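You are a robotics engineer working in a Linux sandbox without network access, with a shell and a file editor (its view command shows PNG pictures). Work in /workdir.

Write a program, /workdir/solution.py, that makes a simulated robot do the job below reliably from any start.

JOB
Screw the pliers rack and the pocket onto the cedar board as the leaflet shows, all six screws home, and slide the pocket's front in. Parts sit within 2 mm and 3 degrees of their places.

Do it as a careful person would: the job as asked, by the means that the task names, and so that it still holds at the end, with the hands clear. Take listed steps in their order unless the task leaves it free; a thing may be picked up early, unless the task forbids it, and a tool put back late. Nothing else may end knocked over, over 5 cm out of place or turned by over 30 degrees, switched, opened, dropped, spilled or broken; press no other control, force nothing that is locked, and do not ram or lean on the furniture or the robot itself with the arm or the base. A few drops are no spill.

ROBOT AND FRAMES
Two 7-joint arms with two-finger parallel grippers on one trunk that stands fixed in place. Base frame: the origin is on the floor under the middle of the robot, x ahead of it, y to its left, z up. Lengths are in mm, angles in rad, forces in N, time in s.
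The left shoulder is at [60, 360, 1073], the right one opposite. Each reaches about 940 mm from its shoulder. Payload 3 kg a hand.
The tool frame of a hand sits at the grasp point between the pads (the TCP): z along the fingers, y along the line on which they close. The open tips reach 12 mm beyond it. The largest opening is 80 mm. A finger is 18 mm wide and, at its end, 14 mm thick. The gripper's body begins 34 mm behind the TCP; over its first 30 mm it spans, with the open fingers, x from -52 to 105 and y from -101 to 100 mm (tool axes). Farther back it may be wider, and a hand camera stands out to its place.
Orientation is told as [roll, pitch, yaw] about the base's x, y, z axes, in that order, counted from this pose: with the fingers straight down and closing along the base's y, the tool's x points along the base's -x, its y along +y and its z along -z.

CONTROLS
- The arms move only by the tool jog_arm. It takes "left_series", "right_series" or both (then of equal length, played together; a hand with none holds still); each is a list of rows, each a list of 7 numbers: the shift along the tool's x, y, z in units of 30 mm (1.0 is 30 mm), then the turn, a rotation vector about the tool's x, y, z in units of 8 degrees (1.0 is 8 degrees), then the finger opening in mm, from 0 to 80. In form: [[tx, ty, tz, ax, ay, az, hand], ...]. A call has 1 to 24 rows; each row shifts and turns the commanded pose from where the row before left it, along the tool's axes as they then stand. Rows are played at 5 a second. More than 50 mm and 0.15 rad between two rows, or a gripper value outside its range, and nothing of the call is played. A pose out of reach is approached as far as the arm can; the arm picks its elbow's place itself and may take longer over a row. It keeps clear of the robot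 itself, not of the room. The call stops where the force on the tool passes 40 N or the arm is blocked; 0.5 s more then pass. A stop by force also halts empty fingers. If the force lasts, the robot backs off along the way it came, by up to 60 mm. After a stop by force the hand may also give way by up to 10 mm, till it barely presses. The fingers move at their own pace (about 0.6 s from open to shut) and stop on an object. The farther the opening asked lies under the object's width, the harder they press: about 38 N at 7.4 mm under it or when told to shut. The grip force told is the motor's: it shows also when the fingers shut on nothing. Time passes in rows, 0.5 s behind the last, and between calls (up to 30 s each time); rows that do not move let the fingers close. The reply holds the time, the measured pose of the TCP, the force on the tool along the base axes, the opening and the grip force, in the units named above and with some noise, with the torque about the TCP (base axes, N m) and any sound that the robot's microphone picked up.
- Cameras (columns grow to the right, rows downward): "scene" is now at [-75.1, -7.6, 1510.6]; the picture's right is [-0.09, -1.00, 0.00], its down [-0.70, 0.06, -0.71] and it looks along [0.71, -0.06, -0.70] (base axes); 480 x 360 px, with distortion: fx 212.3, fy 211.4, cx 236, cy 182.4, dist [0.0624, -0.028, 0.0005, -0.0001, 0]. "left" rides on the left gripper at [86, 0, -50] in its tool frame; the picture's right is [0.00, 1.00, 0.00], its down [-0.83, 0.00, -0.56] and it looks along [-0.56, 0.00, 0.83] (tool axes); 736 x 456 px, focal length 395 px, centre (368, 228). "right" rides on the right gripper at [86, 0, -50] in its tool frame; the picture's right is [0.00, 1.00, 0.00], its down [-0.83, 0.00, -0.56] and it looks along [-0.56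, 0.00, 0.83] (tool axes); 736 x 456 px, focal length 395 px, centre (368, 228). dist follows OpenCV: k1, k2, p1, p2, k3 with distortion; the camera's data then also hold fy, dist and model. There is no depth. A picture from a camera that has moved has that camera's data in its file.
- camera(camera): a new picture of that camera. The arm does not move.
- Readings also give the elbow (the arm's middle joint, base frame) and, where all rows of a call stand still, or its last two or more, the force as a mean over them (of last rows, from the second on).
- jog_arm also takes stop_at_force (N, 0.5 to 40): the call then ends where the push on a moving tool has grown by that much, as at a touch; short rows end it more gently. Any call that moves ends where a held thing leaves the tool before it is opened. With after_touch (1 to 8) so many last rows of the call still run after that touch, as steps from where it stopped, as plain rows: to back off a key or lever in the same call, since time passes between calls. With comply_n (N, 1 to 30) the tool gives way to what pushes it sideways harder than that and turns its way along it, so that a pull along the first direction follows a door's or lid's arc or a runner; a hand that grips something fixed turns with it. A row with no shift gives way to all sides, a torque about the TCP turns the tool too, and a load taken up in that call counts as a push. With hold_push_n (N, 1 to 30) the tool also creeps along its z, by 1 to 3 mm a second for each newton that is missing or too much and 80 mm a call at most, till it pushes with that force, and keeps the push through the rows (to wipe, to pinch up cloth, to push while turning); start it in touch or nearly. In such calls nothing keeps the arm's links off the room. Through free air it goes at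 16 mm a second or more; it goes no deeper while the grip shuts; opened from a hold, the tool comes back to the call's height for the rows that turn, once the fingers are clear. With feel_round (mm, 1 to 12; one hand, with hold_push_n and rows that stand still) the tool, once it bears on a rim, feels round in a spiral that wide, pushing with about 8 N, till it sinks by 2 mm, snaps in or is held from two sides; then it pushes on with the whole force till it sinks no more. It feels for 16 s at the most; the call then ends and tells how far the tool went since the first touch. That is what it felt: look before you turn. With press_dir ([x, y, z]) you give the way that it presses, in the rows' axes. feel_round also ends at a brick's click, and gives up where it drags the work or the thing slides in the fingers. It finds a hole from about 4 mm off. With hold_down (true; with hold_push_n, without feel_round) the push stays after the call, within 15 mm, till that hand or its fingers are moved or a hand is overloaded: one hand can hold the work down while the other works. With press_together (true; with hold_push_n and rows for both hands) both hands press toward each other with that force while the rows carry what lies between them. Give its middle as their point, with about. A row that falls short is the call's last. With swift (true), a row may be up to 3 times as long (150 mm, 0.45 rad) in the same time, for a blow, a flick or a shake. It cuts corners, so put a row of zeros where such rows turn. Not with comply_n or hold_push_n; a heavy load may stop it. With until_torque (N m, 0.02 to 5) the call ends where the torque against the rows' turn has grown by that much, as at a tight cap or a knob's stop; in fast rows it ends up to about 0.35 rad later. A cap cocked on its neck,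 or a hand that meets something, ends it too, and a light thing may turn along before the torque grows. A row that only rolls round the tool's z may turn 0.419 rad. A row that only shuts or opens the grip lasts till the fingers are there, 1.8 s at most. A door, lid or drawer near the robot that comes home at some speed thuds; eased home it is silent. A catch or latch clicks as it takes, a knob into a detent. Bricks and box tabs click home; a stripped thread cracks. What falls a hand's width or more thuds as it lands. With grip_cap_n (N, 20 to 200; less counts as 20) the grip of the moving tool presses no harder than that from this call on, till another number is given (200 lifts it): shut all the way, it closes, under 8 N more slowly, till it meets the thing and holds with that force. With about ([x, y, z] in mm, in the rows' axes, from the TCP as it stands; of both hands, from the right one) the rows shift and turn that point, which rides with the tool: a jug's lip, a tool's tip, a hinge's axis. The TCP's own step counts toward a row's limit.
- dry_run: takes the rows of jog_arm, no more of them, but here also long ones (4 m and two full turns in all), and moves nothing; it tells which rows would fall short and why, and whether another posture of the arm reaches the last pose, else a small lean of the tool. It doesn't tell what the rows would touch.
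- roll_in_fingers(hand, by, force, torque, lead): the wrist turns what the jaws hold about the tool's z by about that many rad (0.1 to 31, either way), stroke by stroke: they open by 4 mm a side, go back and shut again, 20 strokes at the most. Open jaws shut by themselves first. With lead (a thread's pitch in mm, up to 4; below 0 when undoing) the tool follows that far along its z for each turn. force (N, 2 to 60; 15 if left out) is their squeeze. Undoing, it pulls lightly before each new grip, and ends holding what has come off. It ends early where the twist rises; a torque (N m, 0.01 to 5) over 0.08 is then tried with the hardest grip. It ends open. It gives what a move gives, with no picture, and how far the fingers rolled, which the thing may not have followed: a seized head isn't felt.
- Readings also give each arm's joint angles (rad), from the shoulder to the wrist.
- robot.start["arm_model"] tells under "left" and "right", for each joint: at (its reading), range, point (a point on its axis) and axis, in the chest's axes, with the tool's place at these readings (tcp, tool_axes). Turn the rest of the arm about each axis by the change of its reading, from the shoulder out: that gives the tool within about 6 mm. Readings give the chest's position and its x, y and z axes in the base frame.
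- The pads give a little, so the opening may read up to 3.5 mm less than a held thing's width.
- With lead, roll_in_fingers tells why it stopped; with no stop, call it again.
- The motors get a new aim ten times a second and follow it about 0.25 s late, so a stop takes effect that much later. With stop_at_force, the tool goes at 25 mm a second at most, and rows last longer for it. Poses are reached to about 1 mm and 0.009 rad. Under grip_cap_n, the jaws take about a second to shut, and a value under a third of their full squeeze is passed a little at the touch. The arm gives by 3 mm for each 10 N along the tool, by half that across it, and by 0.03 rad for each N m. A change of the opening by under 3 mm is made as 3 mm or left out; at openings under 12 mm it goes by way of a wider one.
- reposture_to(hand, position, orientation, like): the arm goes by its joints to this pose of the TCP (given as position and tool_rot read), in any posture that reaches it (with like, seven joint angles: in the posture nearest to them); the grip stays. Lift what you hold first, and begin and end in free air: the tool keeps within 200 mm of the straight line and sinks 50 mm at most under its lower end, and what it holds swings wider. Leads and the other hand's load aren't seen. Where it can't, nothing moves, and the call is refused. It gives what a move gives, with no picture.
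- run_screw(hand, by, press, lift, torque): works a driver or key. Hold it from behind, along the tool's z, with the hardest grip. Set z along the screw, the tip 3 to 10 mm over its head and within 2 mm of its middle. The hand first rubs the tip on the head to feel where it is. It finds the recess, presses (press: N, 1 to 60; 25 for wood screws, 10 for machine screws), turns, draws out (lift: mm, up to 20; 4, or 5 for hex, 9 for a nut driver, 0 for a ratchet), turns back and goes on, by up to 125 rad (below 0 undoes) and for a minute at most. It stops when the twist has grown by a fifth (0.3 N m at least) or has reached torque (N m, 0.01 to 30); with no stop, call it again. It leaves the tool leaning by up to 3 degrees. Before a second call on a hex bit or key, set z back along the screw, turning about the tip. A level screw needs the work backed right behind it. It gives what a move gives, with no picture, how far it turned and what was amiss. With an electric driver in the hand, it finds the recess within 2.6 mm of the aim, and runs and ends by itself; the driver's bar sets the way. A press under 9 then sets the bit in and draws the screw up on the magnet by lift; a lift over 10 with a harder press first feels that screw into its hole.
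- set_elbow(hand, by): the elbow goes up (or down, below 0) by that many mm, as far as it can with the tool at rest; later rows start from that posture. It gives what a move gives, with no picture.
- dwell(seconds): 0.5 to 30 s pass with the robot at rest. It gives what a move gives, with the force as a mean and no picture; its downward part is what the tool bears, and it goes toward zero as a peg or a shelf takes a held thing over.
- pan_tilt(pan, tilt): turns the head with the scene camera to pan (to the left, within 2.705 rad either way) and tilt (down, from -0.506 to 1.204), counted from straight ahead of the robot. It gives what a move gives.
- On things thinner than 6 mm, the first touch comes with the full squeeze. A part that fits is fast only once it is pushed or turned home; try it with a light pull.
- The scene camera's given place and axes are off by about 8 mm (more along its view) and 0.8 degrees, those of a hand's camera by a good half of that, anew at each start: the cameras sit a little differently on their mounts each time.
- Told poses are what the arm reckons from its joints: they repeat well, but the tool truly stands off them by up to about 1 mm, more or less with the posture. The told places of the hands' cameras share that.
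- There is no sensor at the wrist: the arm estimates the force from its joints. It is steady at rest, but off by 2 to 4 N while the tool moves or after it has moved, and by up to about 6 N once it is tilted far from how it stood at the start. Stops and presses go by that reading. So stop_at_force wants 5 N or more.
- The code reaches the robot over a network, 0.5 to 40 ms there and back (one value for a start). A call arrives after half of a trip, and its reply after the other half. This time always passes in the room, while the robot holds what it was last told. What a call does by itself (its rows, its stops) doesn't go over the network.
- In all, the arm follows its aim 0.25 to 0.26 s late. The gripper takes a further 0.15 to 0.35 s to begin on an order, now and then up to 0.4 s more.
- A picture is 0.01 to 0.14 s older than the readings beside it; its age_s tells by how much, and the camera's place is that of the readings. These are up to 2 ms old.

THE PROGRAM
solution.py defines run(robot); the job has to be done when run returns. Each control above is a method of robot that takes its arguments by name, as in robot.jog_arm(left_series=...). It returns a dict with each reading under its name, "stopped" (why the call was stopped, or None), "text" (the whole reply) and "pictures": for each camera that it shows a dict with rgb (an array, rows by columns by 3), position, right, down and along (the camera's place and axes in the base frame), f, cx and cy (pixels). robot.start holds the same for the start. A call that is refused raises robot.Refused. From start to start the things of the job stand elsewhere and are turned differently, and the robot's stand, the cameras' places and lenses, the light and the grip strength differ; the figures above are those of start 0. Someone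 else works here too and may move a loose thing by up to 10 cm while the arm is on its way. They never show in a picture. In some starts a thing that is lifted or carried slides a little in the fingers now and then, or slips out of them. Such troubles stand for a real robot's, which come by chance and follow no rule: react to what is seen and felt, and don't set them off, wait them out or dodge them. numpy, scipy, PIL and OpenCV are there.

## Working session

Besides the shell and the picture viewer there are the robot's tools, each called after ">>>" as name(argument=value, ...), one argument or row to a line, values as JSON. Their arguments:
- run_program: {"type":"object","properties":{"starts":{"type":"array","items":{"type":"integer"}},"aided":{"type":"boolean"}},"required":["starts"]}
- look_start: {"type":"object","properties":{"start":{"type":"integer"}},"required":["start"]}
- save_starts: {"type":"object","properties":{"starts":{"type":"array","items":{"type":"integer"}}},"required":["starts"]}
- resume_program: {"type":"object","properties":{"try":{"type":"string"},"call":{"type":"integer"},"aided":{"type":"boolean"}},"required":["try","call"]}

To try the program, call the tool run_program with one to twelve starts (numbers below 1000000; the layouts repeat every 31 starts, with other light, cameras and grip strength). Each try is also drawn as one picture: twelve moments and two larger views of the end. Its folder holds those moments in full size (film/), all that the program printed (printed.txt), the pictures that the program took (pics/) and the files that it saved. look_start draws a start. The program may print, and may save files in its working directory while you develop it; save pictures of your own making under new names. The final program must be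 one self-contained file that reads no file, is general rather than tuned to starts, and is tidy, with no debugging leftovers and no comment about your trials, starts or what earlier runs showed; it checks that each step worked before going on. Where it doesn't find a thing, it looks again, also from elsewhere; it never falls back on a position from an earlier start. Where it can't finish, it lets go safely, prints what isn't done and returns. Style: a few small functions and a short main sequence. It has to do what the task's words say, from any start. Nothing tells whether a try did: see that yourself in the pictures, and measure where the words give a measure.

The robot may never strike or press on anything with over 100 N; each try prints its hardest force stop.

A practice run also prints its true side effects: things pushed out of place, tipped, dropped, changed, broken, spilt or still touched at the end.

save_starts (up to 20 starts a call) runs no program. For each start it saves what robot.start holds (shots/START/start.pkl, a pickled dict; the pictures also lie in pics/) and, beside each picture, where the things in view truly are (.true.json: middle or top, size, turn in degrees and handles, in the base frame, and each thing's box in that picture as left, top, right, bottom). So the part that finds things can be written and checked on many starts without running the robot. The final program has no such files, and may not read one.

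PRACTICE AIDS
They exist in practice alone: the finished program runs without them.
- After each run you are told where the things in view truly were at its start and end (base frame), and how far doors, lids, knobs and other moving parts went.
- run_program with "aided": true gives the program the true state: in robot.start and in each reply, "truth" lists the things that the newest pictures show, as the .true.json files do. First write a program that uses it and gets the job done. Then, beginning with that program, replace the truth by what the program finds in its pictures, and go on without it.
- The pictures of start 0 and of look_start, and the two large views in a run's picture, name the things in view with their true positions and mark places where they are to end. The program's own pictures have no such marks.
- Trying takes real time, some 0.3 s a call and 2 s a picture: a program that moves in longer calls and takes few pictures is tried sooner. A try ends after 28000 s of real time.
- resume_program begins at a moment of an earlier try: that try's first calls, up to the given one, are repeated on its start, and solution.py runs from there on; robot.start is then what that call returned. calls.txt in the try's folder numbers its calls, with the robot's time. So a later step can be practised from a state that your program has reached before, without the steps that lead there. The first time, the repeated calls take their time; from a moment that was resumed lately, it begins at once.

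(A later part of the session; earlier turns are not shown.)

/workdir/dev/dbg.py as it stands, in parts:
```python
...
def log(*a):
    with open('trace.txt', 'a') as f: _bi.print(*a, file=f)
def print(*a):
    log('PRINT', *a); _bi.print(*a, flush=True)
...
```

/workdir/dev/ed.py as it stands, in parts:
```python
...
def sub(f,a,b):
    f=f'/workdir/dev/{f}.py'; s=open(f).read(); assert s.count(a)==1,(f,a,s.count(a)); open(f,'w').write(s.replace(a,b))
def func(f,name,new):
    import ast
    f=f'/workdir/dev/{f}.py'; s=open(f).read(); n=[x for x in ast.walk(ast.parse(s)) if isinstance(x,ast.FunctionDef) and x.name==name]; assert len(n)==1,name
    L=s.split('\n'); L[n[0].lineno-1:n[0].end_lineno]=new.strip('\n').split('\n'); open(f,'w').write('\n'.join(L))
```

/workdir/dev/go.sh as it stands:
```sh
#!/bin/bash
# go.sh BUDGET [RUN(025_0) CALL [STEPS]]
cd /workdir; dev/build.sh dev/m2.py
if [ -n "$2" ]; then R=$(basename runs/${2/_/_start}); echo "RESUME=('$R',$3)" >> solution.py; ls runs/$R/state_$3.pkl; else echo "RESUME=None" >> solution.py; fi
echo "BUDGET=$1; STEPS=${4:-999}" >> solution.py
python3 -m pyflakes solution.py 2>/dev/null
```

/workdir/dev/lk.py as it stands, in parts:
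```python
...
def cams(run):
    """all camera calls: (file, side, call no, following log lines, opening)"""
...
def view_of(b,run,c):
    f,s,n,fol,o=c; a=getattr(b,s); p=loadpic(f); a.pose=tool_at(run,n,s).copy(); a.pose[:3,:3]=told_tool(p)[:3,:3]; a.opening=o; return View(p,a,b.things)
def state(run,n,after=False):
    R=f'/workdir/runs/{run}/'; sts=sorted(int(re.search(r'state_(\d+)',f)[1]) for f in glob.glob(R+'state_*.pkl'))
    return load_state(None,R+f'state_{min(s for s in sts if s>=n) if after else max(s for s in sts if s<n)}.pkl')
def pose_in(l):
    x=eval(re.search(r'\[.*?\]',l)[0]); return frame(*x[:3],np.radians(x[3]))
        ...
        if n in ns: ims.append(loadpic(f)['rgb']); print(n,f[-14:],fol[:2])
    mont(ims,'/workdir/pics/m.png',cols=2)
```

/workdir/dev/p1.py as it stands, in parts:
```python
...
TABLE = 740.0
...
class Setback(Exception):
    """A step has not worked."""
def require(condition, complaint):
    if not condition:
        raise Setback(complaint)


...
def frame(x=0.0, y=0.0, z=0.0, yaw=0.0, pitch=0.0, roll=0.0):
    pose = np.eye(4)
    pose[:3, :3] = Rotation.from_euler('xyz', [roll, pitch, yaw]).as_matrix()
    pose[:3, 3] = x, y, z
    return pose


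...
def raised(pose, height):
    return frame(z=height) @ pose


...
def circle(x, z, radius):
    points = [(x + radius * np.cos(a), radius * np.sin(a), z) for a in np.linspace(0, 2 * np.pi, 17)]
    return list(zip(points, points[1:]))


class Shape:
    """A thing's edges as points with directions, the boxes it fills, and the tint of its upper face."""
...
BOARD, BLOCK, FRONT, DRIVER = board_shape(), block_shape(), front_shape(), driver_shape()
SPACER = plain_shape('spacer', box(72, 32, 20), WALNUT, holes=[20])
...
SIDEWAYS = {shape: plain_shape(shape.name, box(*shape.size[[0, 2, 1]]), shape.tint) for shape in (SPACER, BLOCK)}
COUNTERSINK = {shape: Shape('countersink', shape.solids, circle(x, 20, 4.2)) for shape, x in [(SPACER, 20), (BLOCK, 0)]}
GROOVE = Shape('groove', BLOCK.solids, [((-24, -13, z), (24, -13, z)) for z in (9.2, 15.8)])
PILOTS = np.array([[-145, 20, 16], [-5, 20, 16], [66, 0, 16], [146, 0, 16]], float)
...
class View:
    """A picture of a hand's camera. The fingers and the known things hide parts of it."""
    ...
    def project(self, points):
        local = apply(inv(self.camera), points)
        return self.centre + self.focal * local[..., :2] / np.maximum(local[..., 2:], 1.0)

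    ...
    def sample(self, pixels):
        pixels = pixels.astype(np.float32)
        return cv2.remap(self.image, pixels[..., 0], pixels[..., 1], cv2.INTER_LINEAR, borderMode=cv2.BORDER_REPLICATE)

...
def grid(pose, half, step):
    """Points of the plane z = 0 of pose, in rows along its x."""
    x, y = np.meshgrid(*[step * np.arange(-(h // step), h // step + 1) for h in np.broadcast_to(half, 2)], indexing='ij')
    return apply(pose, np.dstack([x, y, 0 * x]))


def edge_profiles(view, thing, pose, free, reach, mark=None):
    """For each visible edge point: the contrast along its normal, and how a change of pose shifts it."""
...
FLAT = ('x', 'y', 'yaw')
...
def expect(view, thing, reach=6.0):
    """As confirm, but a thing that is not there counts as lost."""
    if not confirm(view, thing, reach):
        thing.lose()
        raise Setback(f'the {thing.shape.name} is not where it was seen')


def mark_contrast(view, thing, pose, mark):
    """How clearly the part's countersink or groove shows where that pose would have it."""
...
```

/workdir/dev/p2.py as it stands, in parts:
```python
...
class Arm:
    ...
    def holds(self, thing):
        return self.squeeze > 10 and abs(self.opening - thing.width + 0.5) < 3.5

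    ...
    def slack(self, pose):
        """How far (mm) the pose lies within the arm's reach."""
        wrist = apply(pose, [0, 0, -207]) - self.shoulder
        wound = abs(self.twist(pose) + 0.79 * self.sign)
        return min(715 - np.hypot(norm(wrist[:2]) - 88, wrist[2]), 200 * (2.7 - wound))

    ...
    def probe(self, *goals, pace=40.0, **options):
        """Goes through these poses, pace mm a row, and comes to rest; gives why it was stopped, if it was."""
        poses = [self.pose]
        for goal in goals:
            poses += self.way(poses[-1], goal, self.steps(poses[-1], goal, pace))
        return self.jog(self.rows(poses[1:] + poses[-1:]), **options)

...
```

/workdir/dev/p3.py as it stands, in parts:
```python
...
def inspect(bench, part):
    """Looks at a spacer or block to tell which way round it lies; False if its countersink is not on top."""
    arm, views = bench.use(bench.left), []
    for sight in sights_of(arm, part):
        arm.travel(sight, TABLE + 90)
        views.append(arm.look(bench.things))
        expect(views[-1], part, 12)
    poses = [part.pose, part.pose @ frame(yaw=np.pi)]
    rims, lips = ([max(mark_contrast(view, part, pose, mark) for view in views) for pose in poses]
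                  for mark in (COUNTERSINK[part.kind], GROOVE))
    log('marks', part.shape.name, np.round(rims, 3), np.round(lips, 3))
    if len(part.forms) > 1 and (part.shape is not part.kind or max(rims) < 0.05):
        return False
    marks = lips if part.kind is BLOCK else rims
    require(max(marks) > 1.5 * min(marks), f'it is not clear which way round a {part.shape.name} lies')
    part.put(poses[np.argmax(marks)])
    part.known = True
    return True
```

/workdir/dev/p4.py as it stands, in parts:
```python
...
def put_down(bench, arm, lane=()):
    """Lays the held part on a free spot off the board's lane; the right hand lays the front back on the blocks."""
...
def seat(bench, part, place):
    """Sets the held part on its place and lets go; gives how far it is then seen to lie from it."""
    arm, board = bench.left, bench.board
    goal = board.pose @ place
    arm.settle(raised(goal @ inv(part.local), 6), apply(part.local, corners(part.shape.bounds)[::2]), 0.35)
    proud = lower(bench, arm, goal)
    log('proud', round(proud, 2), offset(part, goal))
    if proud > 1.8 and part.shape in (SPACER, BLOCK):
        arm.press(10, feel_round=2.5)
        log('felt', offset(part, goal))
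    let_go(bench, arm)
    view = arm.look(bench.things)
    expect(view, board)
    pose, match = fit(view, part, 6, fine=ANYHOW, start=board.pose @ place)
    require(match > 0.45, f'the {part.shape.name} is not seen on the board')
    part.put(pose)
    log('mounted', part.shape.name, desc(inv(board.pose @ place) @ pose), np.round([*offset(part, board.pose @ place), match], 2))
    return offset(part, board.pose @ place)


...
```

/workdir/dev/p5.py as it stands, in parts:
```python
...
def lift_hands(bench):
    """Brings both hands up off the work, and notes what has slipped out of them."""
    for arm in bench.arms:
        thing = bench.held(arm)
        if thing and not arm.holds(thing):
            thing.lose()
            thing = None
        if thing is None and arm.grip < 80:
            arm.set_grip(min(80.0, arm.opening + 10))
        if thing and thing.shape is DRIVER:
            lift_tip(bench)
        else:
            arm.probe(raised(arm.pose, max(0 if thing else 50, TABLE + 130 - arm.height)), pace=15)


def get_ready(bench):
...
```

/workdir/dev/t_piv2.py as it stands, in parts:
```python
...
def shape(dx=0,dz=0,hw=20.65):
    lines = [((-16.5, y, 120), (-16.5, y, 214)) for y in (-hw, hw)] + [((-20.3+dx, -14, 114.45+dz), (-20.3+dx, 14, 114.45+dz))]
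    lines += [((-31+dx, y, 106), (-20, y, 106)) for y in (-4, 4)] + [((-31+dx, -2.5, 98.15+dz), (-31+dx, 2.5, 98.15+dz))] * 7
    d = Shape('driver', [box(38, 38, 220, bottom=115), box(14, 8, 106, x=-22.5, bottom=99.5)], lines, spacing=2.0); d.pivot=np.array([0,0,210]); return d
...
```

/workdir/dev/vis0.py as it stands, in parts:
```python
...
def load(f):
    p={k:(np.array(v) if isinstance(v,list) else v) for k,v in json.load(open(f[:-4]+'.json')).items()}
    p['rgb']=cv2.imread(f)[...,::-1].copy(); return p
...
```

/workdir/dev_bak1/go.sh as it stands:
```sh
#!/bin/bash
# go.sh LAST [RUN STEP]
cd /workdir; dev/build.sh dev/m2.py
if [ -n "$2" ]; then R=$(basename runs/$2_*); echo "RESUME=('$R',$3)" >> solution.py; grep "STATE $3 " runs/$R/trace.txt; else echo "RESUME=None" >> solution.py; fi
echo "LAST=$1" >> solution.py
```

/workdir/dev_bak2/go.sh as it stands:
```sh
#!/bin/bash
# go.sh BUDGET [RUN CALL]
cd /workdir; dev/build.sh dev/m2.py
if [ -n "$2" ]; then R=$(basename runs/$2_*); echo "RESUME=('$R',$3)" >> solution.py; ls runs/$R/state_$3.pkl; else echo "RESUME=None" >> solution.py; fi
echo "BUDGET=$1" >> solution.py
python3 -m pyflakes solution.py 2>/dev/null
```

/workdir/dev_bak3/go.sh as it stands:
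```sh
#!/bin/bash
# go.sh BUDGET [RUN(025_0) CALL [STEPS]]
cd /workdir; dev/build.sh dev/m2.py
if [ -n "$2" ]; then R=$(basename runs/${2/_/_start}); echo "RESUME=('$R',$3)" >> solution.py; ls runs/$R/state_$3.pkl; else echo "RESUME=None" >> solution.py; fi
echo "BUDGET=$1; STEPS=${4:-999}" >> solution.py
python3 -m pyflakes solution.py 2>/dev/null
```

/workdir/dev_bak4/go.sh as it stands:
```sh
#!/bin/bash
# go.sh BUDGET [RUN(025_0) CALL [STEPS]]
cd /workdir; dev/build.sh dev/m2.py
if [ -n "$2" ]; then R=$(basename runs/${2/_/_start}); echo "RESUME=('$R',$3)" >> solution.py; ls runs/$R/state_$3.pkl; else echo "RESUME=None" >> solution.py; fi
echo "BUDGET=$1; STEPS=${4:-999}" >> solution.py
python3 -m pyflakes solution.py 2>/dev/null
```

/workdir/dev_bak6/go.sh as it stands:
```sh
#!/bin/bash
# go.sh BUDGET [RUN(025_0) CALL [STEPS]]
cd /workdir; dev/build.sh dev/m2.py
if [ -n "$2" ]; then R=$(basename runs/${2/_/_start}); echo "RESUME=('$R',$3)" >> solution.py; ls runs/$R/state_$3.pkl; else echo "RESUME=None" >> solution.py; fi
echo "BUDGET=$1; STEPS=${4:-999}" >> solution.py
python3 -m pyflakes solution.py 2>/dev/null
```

```bash
cd /workdir/dev; cat > t_sink.py <<'E'
from lk import *
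data=[]
for R in sorted(glob.glob('/workdir/runs/04[3-8]_*')):
    run=R.split('/')[-1]
    try: cs=cams(run)
    except Exception as e: print(run,e); continue
    for i,c in enumerate(cs):
        mk_=[l for l in c[3] if l.startswith('marks')]
        if not mk_: continue
        kind=BLOCK if 'block' in mk_[0] else SPACER
        try: b=state(run,c[2])
        except Exception as e: print(run,e); continue
        vs=[]
        for cc in (cs[i-1:i+1] if kind is BLOCK else [c]):
            l=[l for l in cc[3] if l.startswith('confirm')][0]
            b.things=[]
            v=view_of(b,run,cc); v.mount=b.left.mount; vs.append((v,pose_in(l),'SIDEWAYS' in l))
        for v,_,_ in vs: v.arm.robot=None
        data.append((run,c[2],kind.name,mk_[0],[(v.image.astype(np.uint8),v.tool,v.arm.mount,v.arm.table_colour,p,s,v.focal,v.centre) for v,p,s in vs]))
pickle.dump(data,open('sink.pkl','wb')); print(len(data))
E
python3 t_sink.py
cat > t_sink2.py <<'E'
from lk import *
data=pickle.load(open('sink.pkl','rb'))
def mkv(im,tool,mount,tc,f,c):
    a=FA(); a.mount=mount; a.pose=tool; a.opening=80; a.table_colour=tc
    v=View({'rgb':im,'f':f,'cx':c[0]+.5,'cy':c[1]+.5},a,[]); v.image=im.astype(np.float32); return v
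def hole_size(view, pose, x):
    points = grid(pose @ frame(x, 0, 20), 7, 0.25)
    red = view.sample(view.project(points))[..., 0]
    return [round(float(np.sqrt((red < t * np.median(red)).sum() / np.pi) / 4),1) for t in (0.9,0.8,0.7,0.5)]
ims=[]
for run,n,kind,l,vs in data:
    out=[]
    for im,tool,mount,tc,p,s,f,c in vs:
        v=mkv(im,tool,mount,tc,f,c)
        xs=[0] if 'block' in kind else [20,-20]
        r=max((hole_size(v,p,x),x) for x in xs); out.append(r[0])
        ims.append(v.sample(v.project(grid(p@frame(r[1],0,20),8,0.16))).clip(0,255).astype(np.uint8))
    print(run[:3],run[9:],n,l[6:8],l[l.index('['):l.index(']')+1],out,'S' if vs[0][5] else '')
n=len(ims); W=16
ims+= [ims[0]*0]*(-n%W)
cv2.imwrite('/workdir/pics/m.png',np.vstack([np.hstack(ims[i:i+W]) for i in range(0,len(ims),W)])[...,::-1])
E
python3 t_sink2.py
```

```text
047_start168 max() iterable argument is empty
047_start168 max() iterable argument is empty
047_start168 max() iterable argument is empty
69
043 155 119 sp [0.108 0.006] [[3.9, 3.6, 3.3, 2.8]] 
043 155 121 sp [0.1   0.006] [[4.1, 3.6, 3.3, 2.6]] 
043 155 348 gr [0.023 0.112] [[4.1, 3.4, 2.7, 1.9], [4.2, 3.7, 3.3, 2.2]] 
043 155 352 gr [0.117 0.011] [[4.1, 3.2, 2.4, 1.4], [4.1, 3.6, 3.0, 1.7]] 
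043 156 108 sp [0.137 0.011] [[4.2, 3.6, 3.3, 2.7]] 
043 156 110 sp [0.138 0.011] [[4.1, 3.6, 3.3, 2.6]] 
043 157 81 sp [0.102 0.005] [[4.0, 3.5, 3.2, 2.5]] 
043 157 83 sp [0.114 0.008] [[4.1, 3.7, 3.3, 2.7]] 
043 159 107 sp [0.131 0.009] [[3.9, 3.5, 3.3, 2.6]] 
043 159 109 sp [0.122 0.011] [[3.8, 3.5, 3.2, 2.6]] 
043 161 107 sp [0.095 0.006] [[3.9, 3.5, 3.1, 2.5]] 
043 161 109 sp [0.09  0.005] [[3.7, 3.3, 3.0, 2.2]] 
043 168 133 sp [0.112 0.01 ] [[3.8, 3.5, 3.2, 2.5]] 
043 168 135 sp [0.126 0.01 ] [[4.1, 3.6, 3.3, 2.7]] 
043 168 368 gr [0.119 0.057] [[4.2, 3.5, 2.8, 2.0], [4.3, 3.8, 3.4, 2.2]] 
043 168 372 gr [0.138 0.022] [[3.9, 3.1, 2.5, 1.9], [4.1, 3.7, 3.3, 2.1]] 
043 169 76 sp [0.119 0.006] [[3.8, 3.5, 3.2, 2.5]] 
043 169 78 sp [0.125 0.006] [[3.9, 3.5, 3.2, 2.5]] 
044 164 181 sp [0.118 0.012] [[4.0, 3.6, 3.2, 2.3]] 
044 164 183 sp [0.121 0.012] [[4.0, 3.6, 3.3, 2.6]] 
044 164 392 gr [0. 0.] [[4.5, 4.2, 4.1, 3.9], [5.5, 5.4, 5.1, 4.7]] S
044 164 417 gr [0. 0.] [[1.1, 0.0, 0.0, 0.0], [2.2, 1.9, 1.6, 0.7]] S
044 164 435 gr [0. 0.] [[4.4, 4.2, 4.1, 3.5], [5.5, 5.3, 5.0, 4.2]] S
044 164 460 gr [0.178 0.178] [[4.1, 3.5, 2.8, 2.0], [4.2, 3.7, 3.4, 2.3]] 
044 164 464 gr [0.187 0.187] [[3.8, 3.0, 2.4, 1.9], [4.3, 3.8, 3.4, 2.2]] 
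048 156 100 sp [0.128 0.011] [[3.8, 3.5, 3.2, 2.3]] 
048 156 145 sp [0.129 0.009] [[4.0, 3.6, 3.2, 2.5]] 
048 156 340 gr [0.209 0.209] [[3.9, 3.3, 2.7, 2.0], [4.4, 4.0, 3.6, 2.4]] 
048 156 344 gr [0.153 0.153] [[3.8, 3.0, 2.4, 1.7], [4.1, 3.5, 2.9, 1.0]] 
048 157 81 sp [0.114 0.007] [[3.9, 3.5, 3.3, 2.7]] 
048 157 83 sp [0.109 0.005] [[3.9, 3.5, 3.2, 2.7]] 
048 157 290 gr [0.129 0.129] [[4.0, 3.2, 2.5, 1.8], [4.0, 3.5, 3.1, 2.1]] 
048 157 294 gr [0.139 0.139] [[3.8, 2.9, 2.4, 1.8], [4.0, 3.6, 3.2, 2.1]] 
048 159 108 sp [0.126 0.009] [[4.0, 3.5, 3.2, 2.5]] 
048 159 110 sp [0.126 0.01 ] [[4.0, 3.6, 3.3, 2.6]] 
048 159 332 gr [0.181 0.181] [[4.1, 3.3, 2.4, 1.9], [4.1, 3.7, 3.4, 2.3]] 
048 159 336 gr [0.165 0.165] [[4.0, 3.0, 2.4, 1.9], [4.1, 3.7, 3.3, 2.1]] 
048 169 101 sp [0.127 0.005] [[3.9, 3.5, 3.2, 2.6]] 
048 169 103 sp [0.117 0.005] [[3.8, 3.4, 3.1, 2.4]] 
048 169 306 gr [0.142 0.142] [[3.3, 0.7, 0.0, 0.0], [3.9, 3.3, 2.8, 1.7]] 
048 169 310 gr [0.158 0.158] [[3.9, 3.2, 2.5, 1.9], [4.1, 3.6, 3.2, 2.1]] 
048 171 104 sp [0.103 0.007] [[3.9, 3.5, 3.3, 2.6]] 
048 171 106 sp [0.112 0.007] [[3.9, 3.5, 3.3, 2.6]] 
048 171 318 gr [0.168 0.168] [[4.0, 3.4, 2.9, 2.0], [4.2, 3.8, 3.4, 2.3]] 
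048 171 322 gr [0.156 0.156] [[4.1, 3.5, 2.7, 2.0], [4.2, 3.7, 3.3, 2.1]] 
048 172 96 sp [0.137 0.009] [[3.9, 3.6, 3.3, 2.6]] 
048 172 98 sp [0.176 0.008] [[4.3, 3.8, 3.5, 2.9]] 
048 172 319 gr [0.205 0.205] [[4.1, 3.5, 2.8, 2.1], [4.2, 3.8, 3.5, 2.5]] 
048 172 323 gr [0.188 0.188] [[4.1, 3.3, 2.6, 2.0], [4.1, 3.7, 3.4, 2.3]] 
048 176 75 sp [0.118 0.012] [[3.8, 3.5, 3.2, 2.7]] 
048 176 77 sp [0.132 0.016] [[4.2, 3.7, 3.4, 2.8]] 
048 176 290 gr [0.142 0.142] [[3.9, 3.2, 2.6, 1.8], [4.0, 3.6, 3.2, 2.1]] 
048 176 294 gr [0.155 0.155] [[4.0, 3.3, 2.7, 1.9], [4.0, 3.6, 3.3, 2.2]] 
048 177 75 sp [0.124 0.005] [[3.7, 3.4, 3.2, 2.5]] 
048 177 77 sp [0.16  0.006] [[4.3, 3.8, 3.5, 2.9]] 
048 177 285 gr [0.155 0.155] [[4.0, 3.0, 2.4, 1.8], [4.0, 3.5, 3.1, 2.0]] 
048 177 289 gr [0.16 0.16] [[4.1, 3.3, 2.5, 1.9], [4.1, 3.7, 3.2, 2.2]] 
048 180 131 sp [0.082 0.004] [[3.9, 3.4, 3.1, 2.2]] 
048 180 133 sp [0.088 0.005] [[3.9, 3.5, 3.1, 2.4]] 
048 180 236 sp [0.093 0.004] [[4.0, 3.6, 3.2, 2.5]] 
048 180 409 gr [0.127 0.127] [[4.1, 3.4, 2.7, 1.8], [4.2, 3.7, 3.3, 2.3]] 
048 180 413 gr [0.116 0.116] [[4.0, 3.2, 2.5, 1.7], [4.1, 3.6, 3.2, 2.1]] 
048 180 607 gr [0.048 0.048] [[2.6, 2.3, 2.0, 1.5], [2.7, 2.3, 2.1, 1.7]] 
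048 180 619 gr [0.049 0.049] [[2.6, 2.3, 2.0, 1.5], [2.6, 2.3, 2.1, 1.7]] 
048 180 631 gr [0.054 0.054] [[2.6, 2.3, 2.1, 1.6], [2.7, 2.4, 2.1, 1.7]] 
048 182 100 sp [0.135 0.009] [[4.1, 3.6, 3.2, 2.3]] 
048 182 102 sp [0.12  0.011] [[3.9, 3.5, 3.2, 2.5]] 
048 182 338 gr [0.178 0.178] [[4.2, 3.5, 2.9, 2.1], [4.1, 3.7, 3.3, 2.2]] 
048 182 342 gr [0.143 0.143] [[4.1, 3.3, 2.6, 1.7], [4.1, 3.5, 2.8, 0.0]] 
```

View /workdir/pics/m.png

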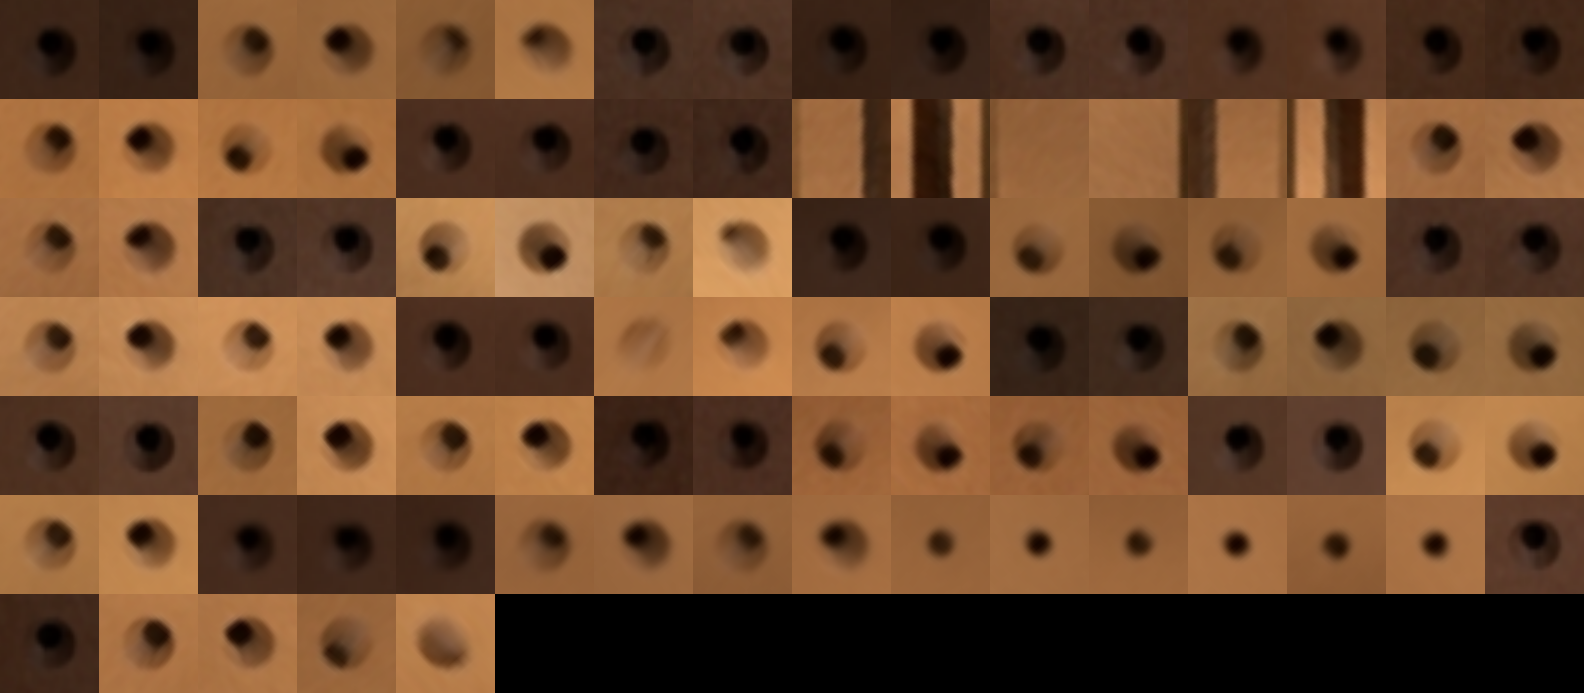

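```bash
cd /workdir; cp -r dev dev_bak7; cd dev; cat ed.py; python3 - <<'E'
from ed import *
sub('p1',"""COUNTERSINK = {shape: Shape('countersink', shape.solids, circle(x, 20, 4.2)) for shape, x in [(SPACER, 20), (BLOCK, 0)]}
""","")
func('p1','mark_contrast','''def groove_contrast(view, block, pose):
    """How clearly the block's groove shows where that pose would have it."""
    try:
        contrast = edge_profiles(view, block, pose, FLAT, 0, GROOVE)[0]
    except Setback:
        return 0.0
    middle = contrast.shape[1] // 2
    return contrast[:, middle - 3:middle + 4].max(1).mean()


def hole_radius(view, place):
    """The radius of the dark patch around that place: 4 mm at a countersink, less than 3 at a hole's far end."""
    red = view.sample(view.project(grid(place, 7, 0.25)))[..., 0]
    return 0.25 * np.sqrt(np.sum(red < 0.9 * np.median(red)) / np.pi)
''')
sub('p3',"""    rims, lips = ([max(mark_contrast(view, part, pose, mark) for view in views) for pose in poses]
                  for mark in (COUNTERSINK[part.kind], GROOVE))
    log('marks', part.shape.name, np.round(rims, 3), np.round(lips, 3))
    if len(part.forms) > 1 and (part.shape is not part.kind or max(rims) < 0.05):
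        return False
    marks = lips if part.kind is BLOCK else rims
""","""    marks = [max(hole_radius(view, pose @ frame(20 * (part.kind is SPACER), 0, 20)) for view in views) for pose in poses]
    log('holes', part.shape.name, np.round(marks, 1))
    if len(part.forms) > 1 and (part.shape is not part.kind or max(marks) < 3.2):
        return False
    if part.kind is BLOCK:
        marks = [max(groove_contrast(view, part, pose) for view in views) for pose in poses]
        log('marks', np.round(marks, 3))
""")
sub('p4',"""    expect(view, board)
    for allowed in""","""    expect(view, board)
    if arm.slack(board.pose @ place @ turn @ inv(part.local)) < -4:
        put_down(bench, arm)
        raise Setback(f'the {shape.name} has turned in the fingers')
    for allowed in""")
sub('p5',"""            arm.probe(raised(arm.pose, max(0 if thing else 50, TABLE + 130 - arm.height)), pace=15)
""","""            arm.probe(raised(arm.pose, max(0 if thing else 50, TABLE + 130 - arm.height)), pace=15)
            require(thing is None or arm.holds(thing), 'a part has slipped out of the fingers')
""")
E
cat > t_sink3.py <<'E'
exec(open('t_sink2.py').read().split("ims=[]")[0])
for run,n,kind,l,vs in data:
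    if 'block' in kind: continue
    im,tool,mount,tc,p,s,f,c=vs[0]; v=mkv(im,tool,mount,tc,f,c)
    print(np.round([hole_radius(v,p@frame(x,0,20)) for x in (20,-20)],1),end=' ')
E
python3 t_sink3.py
```

```text
import re
def sub(f,a,b):
    f=f'/workdir/dev/{f}.py'; s=open(f).read(); assert s.count(a)==1,(f,a,s.count(a)); open(f,'w').write(s.replace(a,b))
def func(f,name,new):
    import ast
    f=f'/workdir/dev/{f}.py'; s=open(f).read(); n=[x for x in ast.walk(ast.parse(s)) if isinstance(x,ast.FunctionDef) and x.name==name]; assert len(n)==1,name
    L=s.split('\n'); L[n[0].lineno-1:n[0].end_lineno]=new.strip('\n').split('\n'); open(f,'w').write('\n'.join(L))
[3.9 1.6] [4.1 1.6] [4.2 1.6] [4.1 1.6] [4.  1.6] [4.1 2.1] [3.9 1.6] [3.8 1.6] [3.9 1.7] [3.7 1.6] [3.8 1.6] [4.1 1.6] [3.8 1.6] [3.9 1.6] [4.  1.6] [4.  1.6] [3.8 1.6] [4.  1.6] [3.9 1.6] [3.9 1.6] [4.  1.6] [4.  1.6] [3.9 1.6] [3.8 1.6] [3.9 1.6] [3.9 1.6] [3.9 1.6] [4.3 1.6] [3.8 1.6] [4.2 1.6] [3.7 1.6] [4.3 1.6] [3.9 1.7] [3.9 1.7] [4.  1.6] [4.1 1.6] [3.9 1.6] 
```

```bash
cd /workdir; dev/go.sh 10
```

```text
(no output)
```

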